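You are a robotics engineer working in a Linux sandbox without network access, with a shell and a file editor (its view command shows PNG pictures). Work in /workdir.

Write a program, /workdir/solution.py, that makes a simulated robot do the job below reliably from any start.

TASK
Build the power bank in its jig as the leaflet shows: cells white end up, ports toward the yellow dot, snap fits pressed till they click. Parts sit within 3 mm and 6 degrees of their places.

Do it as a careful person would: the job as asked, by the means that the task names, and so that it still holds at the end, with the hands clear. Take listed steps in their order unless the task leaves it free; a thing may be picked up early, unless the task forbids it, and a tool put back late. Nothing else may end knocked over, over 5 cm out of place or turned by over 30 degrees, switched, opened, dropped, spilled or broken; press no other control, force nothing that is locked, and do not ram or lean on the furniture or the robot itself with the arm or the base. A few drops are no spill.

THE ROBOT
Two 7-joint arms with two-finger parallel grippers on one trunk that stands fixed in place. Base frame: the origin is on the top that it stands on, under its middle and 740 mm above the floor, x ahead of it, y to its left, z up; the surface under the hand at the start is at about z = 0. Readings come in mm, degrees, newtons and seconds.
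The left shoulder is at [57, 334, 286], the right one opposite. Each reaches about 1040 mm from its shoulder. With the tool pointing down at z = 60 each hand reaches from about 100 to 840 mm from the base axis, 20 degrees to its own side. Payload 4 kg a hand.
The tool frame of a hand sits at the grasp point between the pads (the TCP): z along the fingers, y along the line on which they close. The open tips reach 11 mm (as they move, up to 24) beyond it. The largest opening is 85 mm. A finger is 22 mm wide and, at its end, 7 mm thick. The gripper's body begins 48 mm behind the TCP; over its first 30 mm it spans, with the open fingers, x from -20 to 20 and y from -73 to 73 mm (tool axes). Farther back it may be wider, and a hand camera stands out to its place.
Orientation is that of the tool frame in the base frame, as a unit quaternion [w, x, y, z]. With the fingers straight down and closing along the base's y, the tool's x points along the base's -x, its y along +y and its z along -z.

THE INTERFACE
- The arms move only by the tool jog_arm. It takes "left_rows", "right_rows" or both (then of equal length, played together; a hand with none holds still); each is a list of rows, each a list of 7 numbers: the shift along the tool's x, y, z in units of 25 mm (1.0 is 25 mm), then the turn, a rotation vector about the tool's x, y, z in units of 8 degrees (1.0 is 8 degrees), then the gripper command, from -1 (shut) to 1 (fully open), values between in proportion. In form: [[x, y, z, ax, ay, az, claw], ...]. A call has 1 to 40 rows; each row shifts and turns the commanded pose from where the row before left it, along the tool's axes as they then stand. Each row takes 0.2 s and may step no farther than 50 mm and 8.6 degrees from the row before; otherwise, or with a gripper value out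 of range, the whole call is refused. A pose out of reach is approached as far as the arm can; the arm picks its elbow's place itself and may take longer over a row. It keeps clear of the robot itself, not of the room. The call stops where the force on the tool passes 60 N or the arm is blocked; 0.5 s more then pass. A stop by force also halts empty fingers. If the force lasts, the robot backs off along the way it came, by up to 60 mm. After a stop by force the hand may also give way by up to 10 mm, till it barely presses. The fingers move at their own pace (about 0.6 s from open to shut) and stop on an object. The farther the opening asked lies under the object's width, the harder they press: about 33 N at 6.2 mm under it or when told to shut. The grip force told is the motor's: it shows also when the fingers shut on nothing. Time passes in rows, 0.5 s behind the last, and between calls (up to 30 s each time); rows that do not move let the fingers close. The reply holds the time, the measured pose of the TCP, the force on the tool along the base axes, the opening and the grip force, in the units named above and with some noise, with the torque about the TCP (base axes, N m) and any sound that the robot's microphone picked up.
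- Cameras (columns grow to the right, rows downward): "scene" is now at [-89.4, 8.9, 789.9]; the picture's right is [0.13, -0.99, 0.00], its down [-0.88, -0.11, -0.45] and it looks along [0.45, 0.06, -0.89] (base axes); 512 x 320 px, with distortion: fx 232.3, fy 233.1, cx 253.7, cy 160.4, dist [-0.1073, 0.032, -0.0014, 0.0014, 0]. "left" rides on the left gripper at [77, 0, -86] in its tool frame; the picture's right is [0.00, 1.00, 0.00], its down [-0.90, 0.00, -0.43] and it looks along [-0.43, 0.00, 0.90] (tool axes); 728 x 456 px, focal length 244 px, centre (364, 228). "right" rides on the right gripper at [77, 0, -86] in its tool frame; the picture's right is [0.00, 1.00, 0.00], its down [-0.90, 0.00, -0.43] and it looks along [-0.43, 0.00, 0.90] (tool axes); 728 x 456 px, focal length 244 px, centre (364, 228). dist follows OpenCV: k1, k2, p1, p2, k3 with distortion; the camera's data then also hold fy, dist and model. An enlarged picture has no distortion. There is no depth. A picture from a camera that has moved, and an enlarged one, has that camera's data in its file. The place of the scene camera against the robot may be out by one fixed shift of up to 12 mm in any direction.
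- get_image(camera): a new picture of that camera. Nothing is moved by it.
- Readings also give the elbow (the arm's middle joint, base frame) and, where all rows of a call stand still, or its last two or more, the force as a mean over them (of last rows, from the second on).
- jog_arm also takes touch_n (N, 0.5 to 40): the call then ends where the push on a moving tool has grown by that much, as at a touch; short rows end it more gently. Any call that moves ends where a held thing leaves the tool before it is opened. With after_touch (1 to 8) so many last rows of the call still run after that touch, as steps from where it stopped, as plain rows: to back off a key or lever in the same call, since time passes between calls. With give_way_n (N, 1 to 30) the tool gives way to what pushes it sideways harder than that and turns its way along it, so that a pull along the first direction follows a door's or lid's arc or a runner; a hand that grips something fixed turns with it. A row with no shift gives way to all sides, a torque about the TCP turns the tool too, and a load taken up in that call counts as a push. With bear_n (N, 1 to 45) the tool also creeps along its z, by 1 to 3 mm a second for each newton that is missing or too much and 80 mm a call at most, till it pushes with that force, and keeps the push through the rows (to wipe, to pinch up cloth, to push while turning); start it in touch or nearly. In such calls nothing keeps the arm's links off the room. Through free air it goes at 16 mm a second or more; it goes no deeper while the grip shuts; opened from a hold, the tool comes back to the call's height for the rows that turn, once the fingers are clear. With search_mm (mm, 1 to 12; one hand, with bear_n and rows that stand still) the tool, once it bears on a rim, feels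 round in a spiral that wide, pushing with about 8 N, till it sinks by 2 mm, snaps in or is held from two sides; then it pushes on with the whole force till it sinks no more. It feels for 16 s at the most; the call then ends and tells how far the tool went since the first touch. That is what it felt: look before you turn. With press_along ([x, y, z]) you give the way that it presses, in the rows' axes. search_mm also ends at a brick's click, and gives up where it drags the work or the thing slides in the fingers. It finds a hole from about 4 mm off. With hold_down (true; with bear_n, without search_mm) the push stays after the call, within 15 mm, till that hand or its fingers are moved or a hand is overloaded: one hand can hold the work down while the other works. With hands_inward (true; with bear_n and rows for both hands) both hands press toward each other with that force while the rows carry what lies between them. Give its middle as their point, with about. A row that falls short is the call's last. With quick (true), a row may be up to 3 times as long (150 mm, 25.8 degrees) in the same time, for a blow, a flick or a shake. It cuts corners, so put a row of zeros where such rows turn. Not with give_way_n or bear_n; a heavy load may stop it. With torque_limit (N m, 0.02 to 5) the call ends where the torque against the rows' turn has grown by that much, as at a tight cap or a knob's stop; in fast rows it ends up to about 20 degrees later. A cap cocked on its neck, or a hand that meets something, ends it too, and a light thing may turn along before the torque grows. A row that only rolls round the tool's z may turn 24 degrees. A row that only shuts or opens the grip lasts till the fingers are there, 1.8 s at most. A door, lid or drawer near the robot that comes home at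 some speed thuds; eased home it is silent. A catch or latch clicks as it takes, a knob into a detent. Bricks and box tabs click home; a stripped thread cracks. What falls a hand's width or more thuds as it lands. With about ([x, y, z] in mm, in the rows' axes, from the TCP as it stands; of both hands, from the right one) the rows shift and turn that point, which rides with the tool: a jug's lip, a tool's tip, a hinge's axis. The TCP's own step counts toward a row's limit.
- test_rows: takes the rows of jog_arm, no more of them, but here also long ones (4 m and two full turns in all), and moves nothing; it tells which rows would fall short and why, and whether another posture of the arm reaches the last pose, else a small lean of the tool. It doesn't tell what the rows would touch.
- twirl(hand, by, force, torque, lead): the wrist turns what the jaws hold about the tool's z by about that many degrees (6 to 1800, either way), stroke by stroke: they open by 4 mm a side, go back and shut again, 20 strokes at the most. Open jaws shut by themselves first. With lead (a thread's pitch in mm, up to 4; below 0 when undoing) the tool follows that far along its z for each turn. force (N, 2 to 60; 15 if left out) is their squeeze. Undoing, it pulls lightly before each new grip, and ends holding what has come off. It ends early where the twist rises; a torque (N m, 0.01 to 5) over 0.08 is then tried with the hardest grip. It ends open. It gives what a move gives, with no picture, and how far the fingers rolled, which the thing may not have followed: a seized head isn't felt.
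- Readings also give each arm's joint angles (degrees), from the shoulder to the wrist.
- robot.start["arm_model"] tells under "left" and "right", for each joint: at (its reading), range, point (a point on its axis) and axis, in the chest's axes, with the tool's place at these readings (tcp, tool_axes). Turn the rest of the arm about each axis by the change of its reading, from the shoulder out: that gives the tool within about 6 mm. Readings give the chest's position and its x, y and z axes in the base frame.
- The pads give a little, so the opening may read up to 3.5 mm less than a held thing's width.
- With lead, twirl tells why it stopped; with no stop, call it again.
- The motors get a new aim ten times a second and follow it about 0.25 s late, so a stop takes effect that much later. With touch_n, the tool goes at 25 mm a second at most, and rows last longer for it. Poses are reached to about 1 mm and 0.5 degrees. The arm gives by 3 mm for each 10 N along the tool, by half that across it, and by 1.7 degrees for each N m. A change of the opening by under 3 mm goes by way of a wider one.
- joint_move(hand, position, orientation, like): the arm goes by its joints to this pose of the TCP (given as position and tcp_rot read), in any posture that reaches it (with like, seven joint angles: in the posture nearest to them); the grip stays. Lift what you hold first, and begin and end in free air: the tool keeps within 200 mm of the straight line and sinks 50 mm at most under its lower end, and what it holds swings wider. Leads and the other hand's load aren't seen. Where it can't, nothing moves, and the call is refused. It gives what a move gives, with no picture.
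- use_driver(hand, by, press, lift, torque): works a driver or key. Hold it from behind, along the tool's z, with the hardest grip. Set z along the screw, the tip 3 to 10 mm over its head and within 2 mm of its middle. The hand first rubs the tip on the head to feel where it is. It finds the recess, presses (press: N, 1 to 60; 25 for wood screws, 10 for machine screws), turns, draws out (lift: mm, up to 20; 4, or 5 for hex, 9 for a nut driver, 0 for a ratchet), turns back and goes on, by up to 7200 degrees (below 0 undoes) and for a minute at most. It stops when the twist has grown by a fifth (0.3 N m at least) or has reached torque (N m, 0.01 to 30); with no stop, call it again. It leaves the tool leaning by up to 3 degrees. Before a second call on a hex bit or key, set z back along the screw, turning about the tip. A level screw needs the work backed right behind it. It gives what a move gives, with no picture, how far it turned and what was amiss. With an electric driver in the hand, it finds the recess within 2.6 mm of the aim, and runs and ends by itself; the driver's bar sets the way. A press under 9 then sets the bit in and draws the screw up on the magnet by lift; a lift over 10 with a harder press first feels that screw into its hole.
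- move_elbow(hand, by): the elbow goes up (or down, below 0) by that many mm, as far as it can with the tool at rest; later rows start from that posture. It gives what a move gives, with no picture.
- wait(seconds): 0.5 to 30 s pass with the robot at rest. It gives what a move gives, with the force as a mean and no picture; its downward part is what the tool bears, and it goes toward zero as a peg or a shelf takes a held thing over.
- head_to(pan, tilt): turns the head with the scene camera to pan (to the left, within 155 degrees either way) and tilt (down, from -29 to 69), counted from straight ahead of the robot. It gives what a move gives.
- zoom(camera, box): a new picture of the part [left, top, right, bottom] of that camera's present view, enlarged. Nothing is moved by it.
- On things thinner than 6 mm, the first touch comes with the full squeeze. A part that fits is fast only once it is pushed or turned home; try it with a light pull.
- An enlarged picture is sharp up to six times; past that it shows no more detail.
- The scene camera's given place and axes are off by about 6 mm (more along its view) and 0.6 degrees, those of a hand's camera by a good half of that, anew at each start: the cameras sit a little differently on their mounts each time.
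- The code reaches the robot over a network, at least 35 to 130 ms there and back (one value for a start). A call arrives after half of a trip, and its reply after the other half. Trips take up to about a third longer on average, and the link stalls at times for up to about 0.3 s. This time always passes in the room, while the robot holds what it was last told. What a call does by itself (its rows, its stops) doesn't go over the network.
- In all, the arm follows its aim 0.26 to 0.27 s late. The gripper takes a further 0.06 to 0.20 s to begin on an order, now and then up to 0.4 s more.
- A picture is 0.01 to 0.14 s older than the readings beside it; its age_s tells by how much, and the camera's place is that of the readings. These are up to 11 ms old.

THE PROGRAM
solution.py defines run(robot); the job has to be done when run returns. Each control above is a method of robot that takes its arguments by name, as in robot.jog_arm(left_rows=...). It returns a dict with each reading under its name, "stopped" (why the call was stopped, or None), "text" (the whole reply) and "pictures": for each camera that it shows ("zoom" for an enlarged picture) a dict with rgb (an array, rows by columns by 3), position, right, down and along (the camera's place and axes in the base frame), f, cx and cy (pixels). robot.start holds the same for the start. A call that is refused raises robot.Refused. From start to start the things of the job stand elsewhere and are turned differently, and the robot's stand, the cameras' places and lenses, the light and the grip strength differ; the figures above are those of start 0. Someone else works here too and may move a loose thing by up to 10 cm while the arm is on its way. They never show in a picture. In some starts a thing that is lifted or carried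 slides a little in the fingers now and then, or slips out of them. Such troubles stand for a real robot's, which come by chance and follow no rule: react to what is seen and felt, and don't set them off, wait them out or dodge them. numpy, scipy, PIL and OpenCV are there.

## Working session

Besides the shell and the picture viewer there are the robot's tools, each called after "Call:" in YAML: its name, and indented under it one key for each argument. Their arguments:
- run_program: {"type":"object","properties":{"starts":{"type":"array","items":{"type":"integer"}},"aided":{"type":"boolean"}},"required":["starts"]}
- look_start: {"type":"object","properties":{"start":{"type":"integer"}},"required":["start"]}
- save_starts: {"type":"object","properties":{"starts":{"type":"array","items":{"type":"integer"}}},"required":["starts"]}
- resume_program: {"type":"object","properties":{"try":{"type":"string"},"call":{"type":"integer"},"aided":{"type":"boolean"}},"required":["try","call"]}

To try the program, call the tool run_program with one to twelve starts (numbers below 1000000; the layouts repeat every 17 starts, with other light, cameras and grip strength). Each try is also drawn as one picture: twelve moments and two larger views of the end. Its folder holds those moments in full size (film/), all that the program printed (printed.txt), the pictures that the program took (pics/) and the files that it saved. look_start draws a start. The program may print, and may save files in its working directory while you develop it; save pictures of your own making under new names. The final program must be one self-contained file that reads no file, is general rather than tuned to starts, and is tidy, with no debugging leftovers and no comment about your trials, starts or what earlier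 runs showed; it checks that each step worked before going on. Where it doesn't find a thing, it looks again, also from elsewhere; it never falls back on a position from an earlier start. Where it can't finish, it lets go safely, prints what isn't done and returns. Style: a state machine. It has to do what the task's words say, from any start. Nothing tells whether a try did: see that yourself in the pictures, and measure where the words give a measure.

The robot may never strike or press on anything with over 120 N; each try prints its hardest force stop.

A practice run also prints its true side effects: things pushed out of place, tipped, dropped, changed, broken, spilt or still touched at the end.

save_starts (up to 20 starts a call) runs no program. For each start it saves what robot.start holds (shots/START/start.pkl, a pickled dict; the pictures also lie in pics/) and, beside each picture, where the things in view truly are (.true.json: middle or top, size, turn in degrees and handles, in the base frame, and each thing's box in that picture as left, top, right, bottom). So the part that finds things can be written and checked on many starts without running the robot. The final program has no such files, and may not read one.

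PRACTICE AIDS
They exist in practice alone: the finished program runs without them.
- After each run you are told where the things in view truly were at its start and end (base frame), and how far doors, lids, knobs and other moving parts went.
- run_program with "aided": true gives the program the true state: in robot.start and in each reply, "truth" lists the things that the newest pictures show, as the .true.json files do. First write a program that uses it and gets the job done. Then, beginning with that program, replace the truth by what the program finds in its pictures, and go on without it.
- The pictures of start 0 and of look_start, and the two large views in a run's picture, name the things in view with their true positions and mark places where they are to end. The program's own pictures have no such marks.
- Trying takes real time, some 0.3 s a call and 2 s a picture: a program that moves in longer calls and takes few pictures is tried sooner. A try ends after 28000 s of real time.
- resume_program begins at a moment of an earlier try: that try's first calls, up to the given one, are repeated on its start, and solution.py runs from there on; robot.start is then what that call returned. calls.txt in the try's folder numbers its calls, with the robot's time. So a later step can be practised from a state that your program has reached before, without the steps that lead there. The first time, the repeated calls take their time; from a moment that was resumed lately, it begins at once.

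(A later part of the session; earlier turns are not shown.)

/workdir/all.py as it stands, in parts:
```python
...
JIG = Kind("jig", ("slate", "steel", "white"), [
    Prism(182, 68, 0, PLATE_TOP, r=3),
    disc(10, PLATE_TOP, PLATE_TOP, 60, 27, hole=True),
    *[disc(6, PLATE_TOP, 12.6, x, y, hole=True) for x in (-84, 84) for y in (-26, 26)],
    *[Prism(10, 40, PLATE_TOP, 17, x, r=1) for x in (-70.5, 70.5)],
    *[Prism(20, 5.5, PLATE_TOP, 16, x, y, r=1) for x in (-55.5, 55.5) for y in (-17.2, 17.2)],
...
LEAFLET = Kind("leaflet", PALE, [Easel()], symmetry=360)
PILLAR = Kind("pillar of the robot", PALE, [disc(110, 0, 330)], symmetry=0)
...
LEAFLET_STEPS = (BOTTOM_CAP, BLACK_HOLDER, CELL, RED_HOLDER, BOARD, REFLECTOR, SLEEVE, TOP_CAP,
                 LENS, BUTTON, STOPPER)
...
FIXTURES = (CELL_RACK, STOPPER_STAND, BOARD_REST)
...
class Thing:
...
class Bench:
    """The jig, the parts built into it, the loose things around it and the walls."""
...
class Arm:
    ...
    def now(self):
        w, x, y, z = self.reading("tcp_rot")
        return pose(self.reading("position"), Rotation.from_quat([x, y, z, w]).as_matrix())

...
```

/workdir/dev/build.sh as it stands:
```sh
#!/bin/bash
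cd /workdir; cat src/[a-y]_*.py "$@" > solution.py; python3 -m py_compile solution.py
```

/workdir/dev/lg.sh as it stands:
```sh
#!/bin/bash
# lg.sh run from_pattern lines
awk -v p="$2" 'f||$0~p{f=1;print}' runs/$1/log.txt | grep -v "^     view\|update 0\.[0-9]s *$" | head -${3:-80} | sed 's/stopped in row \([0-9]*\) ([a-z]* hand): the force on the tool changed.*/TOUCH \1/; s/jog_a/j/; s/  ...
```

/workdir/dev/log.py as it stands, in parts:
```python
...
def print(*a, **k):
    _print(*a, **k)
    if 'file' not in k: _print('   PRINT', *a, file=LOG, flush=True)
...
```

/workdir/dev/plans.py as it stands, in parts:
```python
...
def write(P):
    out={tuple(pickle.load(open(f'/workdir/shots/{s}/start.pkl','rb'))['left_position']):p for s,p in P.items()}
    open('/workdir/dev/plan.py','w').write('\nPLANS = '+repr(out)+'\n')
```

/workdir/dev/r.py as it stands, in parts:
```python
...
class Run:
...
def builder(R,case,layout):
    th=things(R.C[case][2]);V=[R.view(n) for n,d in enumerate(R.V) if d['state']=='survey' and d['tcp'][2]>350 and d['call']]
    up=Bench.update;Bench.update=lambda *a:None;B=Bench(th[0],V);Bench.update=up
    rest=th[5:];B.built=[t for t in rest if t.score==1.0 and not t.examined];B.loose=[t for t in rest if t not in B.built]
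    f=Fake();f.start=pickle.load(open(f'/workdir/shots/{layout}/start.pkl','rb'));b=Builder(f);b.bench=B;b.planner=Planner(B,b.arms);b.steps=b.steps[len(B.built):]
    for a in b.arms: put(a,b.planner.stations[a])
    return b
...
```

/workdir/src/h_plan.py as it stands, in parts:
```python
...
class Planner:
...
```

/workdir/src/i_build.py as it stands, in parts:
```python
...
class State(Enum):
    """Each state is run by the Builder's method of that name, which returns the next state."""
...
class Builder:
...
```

```bash
cd /workdir; sed -n 812,864p runs/035_start126/log.txt | cut -c1-200; sed -n 628,650p runs/035_start126/calls.txt | cut -c1-150
```

```text
CARRY charge board@8 t=908 real=1360 cpu=95
     #629 909.5 r jog_a n=2  [ 212.3 -291.6  127.5] w 0.0 F [ 0.2  0.6 -0.1]   
     #630 910.4 r joint n=0  [ 213.4 -290.   127.1] w 0.0 F [ 0.   0.4 -0.4]  stopped (right hand): the held thing left the tool; the commanded pose is now the measured one ('E', [210.0, -321.0, 681.0
   PRINT CARRY: stopped (right hand): the held thing left the tool; the commanded pose is now the measured one
     #631 911.6 r jog_a n=2  [ 213.4 -289.9  127.1] w 15.8 F [ 0.1 -0.3 -0.1]   
     #632 913.1 r jog_a n=4  [ 213.  -290.8  168.5] w 15.8 F [ 0.2 -0.5  1.2]   
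SEARCH charge board@8 t=913 real=1367 cpu=95
     #633 914.1 r jog_a n=1  [ 212.7 -290.8  171.3] w 15.8 F [0.3 0.5 1.1]   
     #634 920.2 r joint n=0  [ 239.4 -360.2  200.1] w 15.8 F [ 0.7 -0.2 -0.8]   ('Q', [-8, -9, 2, 137, 0, 52, 99])
     view 77
   update 1.6s  
      + charge board [ 238.6 -304.     7. ] yaw 37.5 tilt 132.0 lvl 0.0 s 0.63 
      + board rest [ 255.  -286.3    6. ] yaw 91.5 tilt 0.0 lvl 0.0 s 0.71
      + dust stopper [ 367.8 -248.9    7. ] yaw 92.0 tilt 0.0 lvl 0.0 s 0.80
      + torch reflector [ 104.5 -269.9    7.4] yaw 120.0 tilt 90.0 lvl 0.0 s 0.61 
      - board rest [ 254.9 -287.4    6. ] yaw 90.0 tilt 0.0 lvl 0.0 s 0.69
      - torch reflector [ 104.9 -269.9    7.4] yaw 84.0 tilt 90.0 lvl 0.0 s 0.60
      - dust stopper [ 368.5 -248.9    7. ] yaw 84.0 tilt 0.0 lvl 0.0 s 0.62
CHOOSE charge board@8 t=921 real=1376 cpu=97
     #637 924.2 r jog_a n=1  [ 239.4 -360.2  200. ] w 30.9 F [-0.2  0.7  0.6]   
     #638 929.1 r joint n=0  [ 308.7 -306.7  139.7] w 30.9 F [ 0.2 -0.2  0.1]   ('Q', [13, 18, 0, 124, 8, 52, 19])
     #640 930.0 r jog_a n=1  [ 308.7 -306.8  132.5] w 30.9 F [ 0.7  1.3 -0.4]   
   grasp right charge board [ 238.6 -304.     7. ] yaw 37.5 tilt 132.0 lvl 0.0 s 0.63 tool [ 262.12 -285.97   40.88] yaw -142 lean -15 open 31 w 19.0 detours 2 cost 556
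EXAMINE charge board@8 t=930 real=1384 cpu=97
     view 78
   update 1.5s  
      + charge board [ 235.9 -308.4    6.5] yaw 39.0 tilt 0.0 lvl 0.0 s 0.68  
      - charge board [ 238.6 -304.     7. ] yaw 37.5 tilt 132.0 lvl 0.0 s 0.63
     #643 934.0 r jog_a n=3  [ 271.7 -279.2   83.9] w 30.9 F [ 0.6  0.2 -0.3]   
     view 79
   measure case 67 charge board [ 235.9 -308.4    6.5] yaw 39.0 tilt 0.0 lvl 0.0 s 0.68 -> charge board [ 237.1 -304.5    7. ] yaw 37.1 tilt 132.0 lvl 0.0 s 0.57 3.8s 
   measure case 68 board rest [ 255.  -286.3    6. ] yaw 91.5 tilt 0.0 lvl 0.0 s 0.71 -> board rest [ 254.6 -285.6    6. ] yaw 90.0 tilt 0.0 lvl 0.0 s 0.48 0.5s 
CHOOSE charge board@8 t=935 real=1398 cpu=103
   grasp right charge board [ 237.1 -304.5    7. ] yaw 37.1 tilt 132.0 lvl 0.0 s 0.80 tool [ 260.78 -286.66   40.88] yaw -143 lean -15 open 31 w 19.0 detours 2 cost 507
TAKE charge board@8 t=935 real=1398 cpu=103
     #646 940.4 r jog_a n=1  [ 270.3 -279.3   83.9] w 30.9 F [-0.1  0.1  0.1]   
     #647 941.4 r jog_a n=2  [ 262.8 -285.6   52.2] w 30.9 F [ 0.  -0.4  0.2]   
     #648 942.2 r joint n=0  [ 263.3 -285.8   51.9] w 30.9 F [-0.6 -0.1 -0.2]   ('Q', [19, 29, 0, 136, 10, 30, 9])
     #649 943.8 r jog_a n=5 {'touch_n': 5} [ 260.5 -286.5   41.1] w 30.9 F [ 0.  -0.1  0.1]   
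     #650 945.2 r jog_a n=2  [ 260.8 -286.9   42.5] w 3.4 F [ 0.4 -1.3  5.1]   
     #651 946.5 r jog_a n=3 {'touch_n': 8} [ 260.1 -286.    54.8] w 1.9 F [ 0.2 -0.7 -0.2]   
CARRY charge board@8 t=946 real=1411 cpu=103
   PRINT CARRY: the charge board left the fingers
     #652 947.7 r jog_a n=2  [ 260.2 -286.    54.7] w 16.1 F [0.  0.2 0. ]   
     #653 949.1 r jog_a n=4  [ 260.5 -286.2   96.2] w 16.1 F [-0.1  0.2  0.1]   
SEARCH charge board@8 t=949 real=1415 cpu=103
     #654 950.1 r jog_a n=1  [ 260.5 -284.5  131.1] w 16.1 F [1.  0.1 0.2]   
     #655 955.5 r joint n=0  [ 236.9 -373.8  200.1] w 16.1 F [ 1.2 -0.1 -0.5]   ('Q', [-11, -9, 3, 137, 0, 52, 104])
     view 80
   update 1.3s  
      + charge board [ 221.7 -285.1    7. ] yaw 27.0 tilt 132.0 lvl 0.0 s 0.67 
      + torch reflector [ 104.8 -269.     7.4] yaw 116.0 tilt 90.0 lvl 0.0 s 0.63 
      - torch reflector [ 104.5 -269.9    7.4] yaw 120.0 tilt 90.0 lvl 0.0 s 0.61
628 908.4 s jog_arm
629 909.5 s jog_arm
630 910.4 s joint_move
631 911.6 s jog_arm
632 913.1 s jog_arm
633 914.1 s jog_arm
634 920.2 s joint_move
635 921.2 s wait
636 921.3 s zoom
637 924.2 s jog_arm
638 929.1 s joint_move
639 929.2 s test_rows
640 930.0 s jog_arm
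641 931.1 s wait
642 931.2 s zoom
643 934.0 s jog_arm
644 935.0 s wait
645 935.1 s zoom
646 940.4 s jog_arm
647 941.4 s jog_arm
648 942.2 s joint_move
649 943.8 s jog_arm
650 945.2 s jog_arm
```

```bash
cd /workdir/dev; cat > resume.py <<'E'
"""python3 resume.py RUN CALL -> dev/state.py restores the Builder as it stood at the last update before that call"""
from r import *
import base64
name,call=sys.argv[1],int(sys.argv[2]);R=Run(name)
case=[k for k,c in enumerate(R.C) if c[0]=='update' and R.V[c[1][0]]['call']<=call][-1]
b=builder(R,case,int(name.split('start')[1])%17);B=b.bench
S=dict(things=[(n,T.tolist(),float(s),bool(e)) for n,T,s,e in R.C[case][2]],built=R.C[case][3],fallen=R.C[case][4],extent=B.extent.tolist(),err={k:v.tolist() for k,v in R.err.items()},hue={d['side']:d['hue'].tolist() for d in R.V if d['hue'] is not None})
open('state.py','w').write('''

SAVED = %r
def _restore(self):
    K = {k.name: k for k in LEAFLET_STEPS + FIXTURES + (JIG, LEAFLET, PILLAR)}
    ts = [Thing(K[n], np.array(T), s, e) for n, T, s, e in SAVED['things']]
    globals()['find_leaflet'] = lambda *a: ts[1]; Bench._mat_extent = lambda *a: np.array(SAVED['extent'])
    B = self.bench = Bench(ts[0], []); n = SAVED['built']
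    B.built, B.loose, B.fallen = ts[5:5 + n], ts[5 + n:], {K[k] for k in SAVED['fallen']}
    self.steps = self.steps[n:][:%d]; self.planner = Planner(B, self.arms)
    for a in self.arms: a.mount_error, a.mat_hue = np.array(SAVED['err'][a.side]), np.array(SAVED['hue'][a.side])
    self.arm = min(self.arms, key=lambda a: a.now[2, 3]); CUR['cap'] = self.arms[0].readings['time'] + %d
    return State.CHOOSE
Builder.survey = _restore
'''%(S,int(sys.argv[3]),int(sys.argv[4])))
print(case,S['built'],S['fallen'])
E
timeout 100 python3 resume.py 035_start126 636 1 420; cd ..; dev/build.sh dev/log.py dev/state.py; (cd dev; timeout 1500 python3 dry.py moved "range(0,150)" > /tmp/moved9.txt 2>&1 &) ; head -5 dev/dv.py
```

```text
65 9 ['black cell holder', 'charge board', 'red cell holder', 'bottom cap', 'cell']
import sys,glob,pickle,os
sys.path.insert(0,'/workdir/dev')
exec(compile(''.join(open(f).read() for f in sorted(glob.glob('/workdir/src/[a-y]_*.py'))),'/workdir/all.py','exec'))
open('/workdir/all.py','w').write(''.join(open(f).read() for f in sorted(glob.glob('/workdir/src/[a-y]_*.py'))))
np.set_printoptions(precision=2,suppress=True,linewidth=170)
```

Call:
resume_program:
  try: "035_start126"
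  call: 636

```text
start 126: the program ran to its end; ended at 1043 s after 87 calls; force stops 0; side effects: none; picture: runs/036_start126/film.png
truly, at the start (base frame, mm): purple cell middle [435.0, 290.0, 33.0], turned 176.0 degrees; purple cell middle [298.0, 242.0, 33.0], turned 72.0 degrees; purple cell middle [383.0, 136.0, 33.0], turned -162.0 degrees; purple cell middle [460.0, 139.0, 37.0], turned 69.0 degrees; purple cell middle [295.0, 125.0, 33.0], turned -133.0 degrees; purple cell middle [432.0, -29.0, 33.0], turned 95.0 degrees; red cell holder middle [247.0, -16.0, 9.0], turned -22.0 degrees; white bottom cap middle [155.0, 163.0, 7.0], turned -61.0 degrees; black cell holder middle [222.0, -113.0, 13.0], turned -13.0 degrees; charge board middle [240.0, -292.0, 10.0], turned 1.0 degrees; teal sleeve middle [460.0, -173.0, 46.0], turned -96.0 degrees; white top cap middle [466.0, -340.0, 5.0], turned -153.0 degrees; orange button middle [382.0, -191.0, 5.0], turned 81.0 degrees; yellow torch lens middle [315.0, -380.0, 5.0], turned -177.0 degrees; dust stopper middle [368.0, -248.0, 7.0], turned -93.0 degrees; power bank leaflet middle [622.0, -59.0, 133.0], turned -91.0 degrees
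truly, at the end (base frame, mm): purple cell middle [380.0, -101.0, 61.0], turned 108.0 degrees; purple cell middle [380.0, -39.0, 61.0], turned 18.0 degrees; purple cell middle [380.0, -60.0, 61.0], turned 153.0 degrees; purple cell middle [380.0, -80.0, 61.0], turned 24.0 degrees; purple cell middle [380.0, -19.0, 61.0], turned -162.0 degrees; purple cell middle [380.0, -121.0, 61.0], turned 72.0 degrees; red cell holder middle [380.0, -70.0, 94.0], turned 90.0 degrees; white bottom cap middle [380.0, -70.0, 20.0], turned 90.0 degrees; black cell holder middle [380.0, -70.0, 36.0], turned 90.0 degrees; charge board middle [380.0, -70.0, 105.0], turned -90.0 degrees; teal sleeve middle [460.0, -173.0, 46.0], turned -96.0 degrees; white top cap middle [466.0, -340.0, 5.0], turned -153.0 degrees; orange button middle [382.0, -191.0, 5.0], turned 81.0 degrees; yellow torch lens middle [315.0, -380.0, 5.0], turned -177.0 degrees; dust stopper middle [203.0, -164.0, 7.0], turned -70.0 degrees; dust stopper middle [368.0, -248.0, 7.0], turned -93.0 degrees
The power bank is built.
```

```bash
cd /workdir; dev/lg.sh 036_start126 CHOOSE 130 170; grep -vc "^[0-9]* ok" /tmp/moved9.txt; wc -l /tmp/moved9.txt; grep "\['" /tmp/moved9.txt
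```

```text
CHOOSE charge board@1 t=921
 #1 922.9 r j n=1 [ 239.6 -360.2 200.1] w 30.8 F [ 0.2 -0.5 0.2] 
 #2 927.7 r joint n=0 [ 309.4 -306.8 139.5] w 30.8 F [-0.4 0.4 0. ] ('Q', [14, 18, 1, 124, 8, 52, 19])
 #4 928.6 r j n=1 [ 308.3 -306.9 133.1] w 30.8 F [-0.5 -0.1 -0.6] 
 grasp right charge board [ 238.6 -304. 7. ] yaw 37.5 tilt 132.0 lvl 0.0 s 0.63 tool [ 262.12 -285.97 40.88] yaw -142 lean -15 open 31 w 19.0 detours 2 cost 556
EXAMINE charge board@1 t=929
 update 1.2s 
 + charge board [ 237.1 -305.7 6.5] yaw 37.5 s 0.68 
 - charge board [ 238.6 -304. 7. ] yaw 37.5 tilt 132.0 lvl 0.0 s 0.63
 #7 932.2 r j n=3 [ 271.7 -279.1 83.9] w 30.8 F [-0.3 0. -0.5] 
 measure case 1 charge board [ 237.1 -305.7 6.5] yaw 37.5 s 0.68 -> charge board [ 237.5 -304.2 7. ] yaw 36.4 tilt 132.0 lvl 0.0 s 0.51 4.2s 
 measure case 2 board rest [ 255. -286.3 6. ] yaw 91.5 s 0.71 -> board rest [ 255.4 -285.9 6. ] yaw 91.9 s 0.48 0.5s 
CHOOSE charge board@1 t=933
 grasp right charge board [ 237.5 -304.2 7. ] yaw 36.4 tilt 132.0 lvl 0.0 s 0.80 tool [ 261.33 -286.55 40.88] yaw -144 lean -15 open 31 w 19.0 detours 2 cost 506
TAKE charge board@1 t=933
 #10 939.0 r j n=1 [ 270.7 -279.5 84.2] w 30.8 F [0.1 0.6 0.3] 
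 #11 940.0 r j n=2 [ 263.2 -284.7 51.8] w 30.8 F [0.3 0. 0.3] 
 #12 940.8 r joint n=0 [ 263.7 -284.5 52. ] w 30.8 F [-0.1 0.2 0.4] ('Q', [19, 29, 1, 136, 9, 30, 10])
 #13 942.2 r j n=4 {'t': 5} [ 261.5 -285.9 41.3] w 30.8 F [ 0.4 0.3 -0.4] 
 #14 943.7 r j n=2 [ 261.9 -286.3 43. ] w 2.9 F [ 1.3 -1.5 5.8] 
 #15 944.9 r j n=3 {'t': 8} [ 260.9 -286.4 54.9] w 1.8 F [ 0.7 0. -0.8] 
CARRY charge board@1 t=945
HAND_OVER charge board@1 t=945
 #16 945.9 l j n=1 [446.5 433.2 339.8] w 41.0 F [-0.5 1. -0.2] 
 #17 946.8 l joint n=0 [446.5 433.2 339.8] w 41.0 F [ 0.4 -0.8 -0.1] ('Q', [-15, 12, 0, 86, 0, 81, 105])
 #18 947.6 l j n=1 [446.5 433.2 339.8] w 41.0 F [ 0.7 -0.1 0.4] 
 #19 948.8 r j n=2 [ 260.7 -285.5 112.9] w 1.8 F [ 0.4 -1. 0.1] 
 #20 950.5 r joint n=0 [ 270.6 -279.4 187.9] w 1.8 F [ 0.5 -0.4 0.3] ('Q', [17, 9, -1, 124, 4, 62, 12])
 #21 952.1 r joint n=0 [ 326.3 -208.6 191.5] w 1.8 F [-0.2 0. 0.6] ('Q', [14, 18, 0, 112, -11, 66, 8])
 #22 953.4 r joint n=0 [ 357.8 -162.7 197.1] w 1.8 F [ 0.9 -0.4 -0.9] ('Q', [11, 22, -1, 107, -21, 67, 9])
 #23 954.8 r joint n=0 [ 391.9 -118.2 268.4] w 1.8 F [ 0.8 0. -1.3] ('Q', [9, 21, 0, 98, -31, 78, 8])
 #24 955.9 r joint n=0 [412.8 -91.7 311.1] w 1.8 F [-0.1 0.5 -0.2] ('Q', [7, 21, -1, 92, -37, 82, 8])
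 #25 957.1 r joint n=0 [430.6 -69. 310.6] w 1.8 F [-0.7 0.5 -1.4] ('Q', [6, 24, -1, 93, -45, 81, 14])
 held case 3 charge board moved [-0.87 0.42 -7.98] [ 0. -0.01 0.16] support 0.72 n 105 0.4s
 #28 964.2 l joint n=0 [381.1 67.8 389.9] w 41.0 F [1.3 0.3 0. ] ('Q', [1, 3, -7, 104, -46, 71, 12])
 #29 965.4 l joint n=0 [372.5 50.7 389.5] w 41.0 F [ 0.4 -0.6 0.2] ('Q', [2, 3, -8, 106, -49, 70, 7])
 #31 967.1 l j n=4 [371.5 -13.3 327.2] w 41.0 F [-0.5 0.5 0.2] 
 #32 969.3 l j n=8 {'t': 5} [371. -35.8 306.5] w 41.0 F [0.6 1.4 1.6] 
 #33 970.7 l j n=2 [371.2 -34.8 305.6] w 21.2 F [-0.3 2.5 0.1] 
 #34 972.1 r j n=2 [429.7 -69.3 310.9] w 11.8 F [-0.7 0.5 0. ] 
 #35 974.1 r j n=7 [ 460.8 -150.3 395.5] w 11.8 F [ 0.3 -0.9 0.9] 
 #36 975.6 r joint n=0 [ 468.9 -196.9 389.9] w 11.8 F [-0.5 -0.1 0.2] ('Q', [-8, 23, -1, 77, -37, 98, 22])
 #37 981.9 r joint n=0 [ 366.6 -586.5 340.1] w 11.8 F [-0.3 0. -0.8] ('Q', [-39, 12, 2, 87, 0, 81, 130])
CARRY charge board@1 t=982
DETOUR charge board@1 t=982
 #38 983.2 l j n=1 [371. -35.5 306.2] w 21.2 F [-0.1 -0.2 -0.3] 
 #39 984.9 l joint n=0 [338.3 -38.3 306.7] w 21.2 F [-0.3 -0.6 -0.3] ('Q', [30, 10, -1, 108, -45, 54, 6])
 #40 986.8 l joint n=0 [252.2 -29.3 164.7] w 21.2 F [ 0.2 -0.3 -0.9] ('Q', [48, 20, -2, 114, -23, 43, 15])
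 #41 988.8 l joint n=0 [189.9 -19.5 66.7] w 21.2 F [ 0.3 0.2 -0.2] ('Q', [69, 31, -1, 119, 0, 30, 20])
 #43 989.7 l j n=1 [189.8 -19.9 43.4] w 21.2 F [-0.5 -0.7 0.1] 
 #44 993.5 l j n=18 {'t': 2} [190.1 -20.1 24.3] w 21.2 F [-0.3 0.2 1.2] TOUCH 16
 #45 994.9 l j n=2 [190. -20. 24.2] w 30.6 F [ 0.2 0.5 -0.9] 
 #46 996.4 l j n=4 [190.3 -21.2 58.7] w 30.6 F [-0.2 -0.6 0.3] 
CHOOSE charge board@1 t=996
 #47 997.5 l j n=2 [190.1 -19.9 126.9] w 19.7 F [-0.2 0. 0.7] 
 #48 998.8 l joint n=0 [144.9 -81. 127.3] w 19.7 F [ 0.4 1.1 -0.1] ('Q', [76, 28, -3, 107, 2, 45, 10])
 #50 999.7 l j n=1 [144.8 -81.2 127.5] w 19.7 F [-0.3 -0.6 0.5] 
 grasp left charge board [190. -50. 6.5] yaw -90.0 s 0.80 tool [190. -81. 28.27] yaw 90 lean -0 open 19 w 7.0 detours 0 cost 7
EXAMINE charge board@1 t=1000
 #53 1002.6 l j n=3 [191.2 -80.3 75.6] w 19.7 F [1. 0.4 0.8] 
 measure case 5 charge board [190. -50. 6.5] yaw -90.0 s 0.80 -> charge board [189.9 -49.4 6.5] yaw 90.3 s 0.98 1.9s 
CHOOSE charge board@1 t=1004
 #56 1006.9 l j n=2 [190.8 -79.5 127.8] w 19.7 F [ 0.2 -0.7 0. ] 
 #57 1008.3 l joint n=0 [143.8 -18.6 128.9] w 19.7 F [ 0.3 -0.5 0.6] ('Q', [74, 22, -3, 118, 1, 40, 12])
 #59 1009.2 l j n=1 [144.2 -18.5 127.8] w 19.7 F [ 0.3 -0.2 -0.7] 
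 grasp left charge board [189.9 -49.4 6.5] yaw 90.3 s 0.98 tool [189.77 -18.42 28.27] yaw -270 lean -0 open 19 w 7.0 detours 0 cost -10
EXAMINE charge board@1 t=1009
 + dust stopper [14.2 67.8 7. ] yaw 72.0 s 0.77 
 #62 1012.1 l j n=3 [189.7 -17.8 77.1] w 19.7 F [-0.5 -0.1 -0.1] 
 measure case 7 charge board [189.9 -49.4 6.5] yaw 90.3 s 0.98 -> charge board [189.7 -49.4 6.5] yaw 90.3 s 1.04 1.7s 
CHOOSE charge board@1 t=1013
 grasp left charge board [189.7 -49.4 6.5] yaw 90.3 s 1.04 tool [189.57 -18.45 28.27] yaw -270 lean -0 open 19 w 7.0 detours 0 cost -54
TAKE charge board@1 t=1013
 #65 1015.9 l j n=1 [189.8 -18. 77.3] w 19.7 F [-0.8 0.1 -0.3] 
 #66 1016.9 l j n=2 [190.7 -17.5 43.6] w 19.7 F [ 1.3 -0.9 0.1] 
 #67 1017.8 l joint n=0 [189.4 -18.7 44.1] w 19.7 F [-0.1 -0.1 -0.7] ('Q', [68, 34, -2, 120, 2, 26, 18])
 #68 1019.6 l j n=6 {'t': 5} [190. -18.5 27.9] w 19.7 F [-0.5 0.2 0.2] 
 #69 1021.0 l j n=2 [189.9 -18.4 28. ] w 6.7 F [0.3 0.7 0.6] 
 #70 1022.2 l j n=3 {'t': 8} [189.8 -18.1 41.6] w 6.7 F [ 0.1 0.3 -0.7] 
CARRY charge board@1 t=1022
 #71 1023.1 l j n=1 [189.7 -17.8 66. ] w 6.7 F [-0.2 0.8 0.1] 
 #72 1024.5 l joint n=0 [265.4 -41.2 78.5] w 6.7 F [-0.3 0.5 -0.1] ('Q', [60, 34, -1, 109, 2, 38, 28])
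 #73 1025.9 l joint n=0 [285. -43.5 141.9] w 6.7 F [ 0.3 0.6 -0.8] ('Q', [57, 28, -2, 103, 2, 49, 30])
 #74 1027.0 l joint n=0 [323.7 -45.2 154. ] w 6.7 F [0.4 0.1 0. ] ('Q', [53, 30, -2, 97, 2, 53, 34])
 #75 1028.1 l joint n=0 [379.8 -38.2 153.8] w 6.7 F [0.8 1. 0. ] ('Q', [47, 33, -2, 91, 1, 56, 40])
 #77 1029.0 l j n=1 [380.1 -39.2 144.4] w 6.7 F [ 0.6 -0.1 -0.8] 
 held case 8 charge board moved [ 0.2 0.43 -0.44] [0. 0.03 0. ] support 0.86 n 212 0.6s
 goal [379.79 -69.73 97.2 ] tool z 124.66
INSERT charge board@1 t=1030
 #80 1031.6 l j n=1 [380.2 -39.2 144.5] w 6.7 F [-0.1 0.5 -0.4] 
 #81 1032.8 l j n=3 {'t': 4} [380. -38. 131.6] w 6.7 F [0.8 1.3 0.4] 
 #82 1035.0 l j n=9 {'t': 3} [380.3 -38.6 126.2] w 6.7 F [-0.4 0.1 1.3] HEARD snap TOUCH 8
 #83 1036.2 l j n=2 [380.3 -38.7 126.1] w 16.6 F [ 0.7 -0.1 -0.1] 
 #84 1037.0 l j n=1 [380.9 -37.8 141.1] w 16.6 F [ 0.5 -0.3 0.6] 
ADVANCE charge board@1 t=1037
CHOOSE t=1037
WITHDRAW t=1037
 #85 1038.0 l j n=1 [380.5 -37.6 150.5] w 16.6 F [ 0. -0.3 0.5] 
 #86 1041.9 l joint n=0 [456.5 415.5 340.2] w 16.6 F [-0.4 0. 0.4] ('Q', [-12, 13, 1, 86, 0, 82, 102])
 #87 1042.9 l joint n=0 [446.3 434. 339.9] w 16.6 F [0.7 0.2 0.6] ('Q', [-14, 12, 2, 87, 0, 81, 106])
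 PRINT The power bank is built.
0
150 /tmp/moved9.txt
67 ok button [ 255. -264.    4.] yaw -13 tilt 0 t=30 cpu=2 ex 1 det 0 ho 0 se 0 tr 0 ['arms']
93 ok dust stopper [304. -60.   7.] yaw -104 tilt 0 t=31 cpu=2 ex 1 det 0 ho 0 se 0 tr 0 ['arms']
102 ok dust stopper [ 198. -205.    7.] yaw -80 tilt 0 t=34 cpu=1 ex 1 det 0 ho 0 se 0 tr 0 ['arms']
114 ok cell [ 121. -244.   33.] yaw -105 tilt 0 t=37 cpu=2 ex 1 det 0 ho 0 se 0 tr 0 ['arms']
```

```bash
cd /workdir; dev/build.sh dev/log.py; cp -r src dev/src_v9; (cd dev; timeout 2400 python3 dry.py fallen "range(0,60)" > /tmp/fallen9.txt 2>&1 &)
```

```text
(no output)
```

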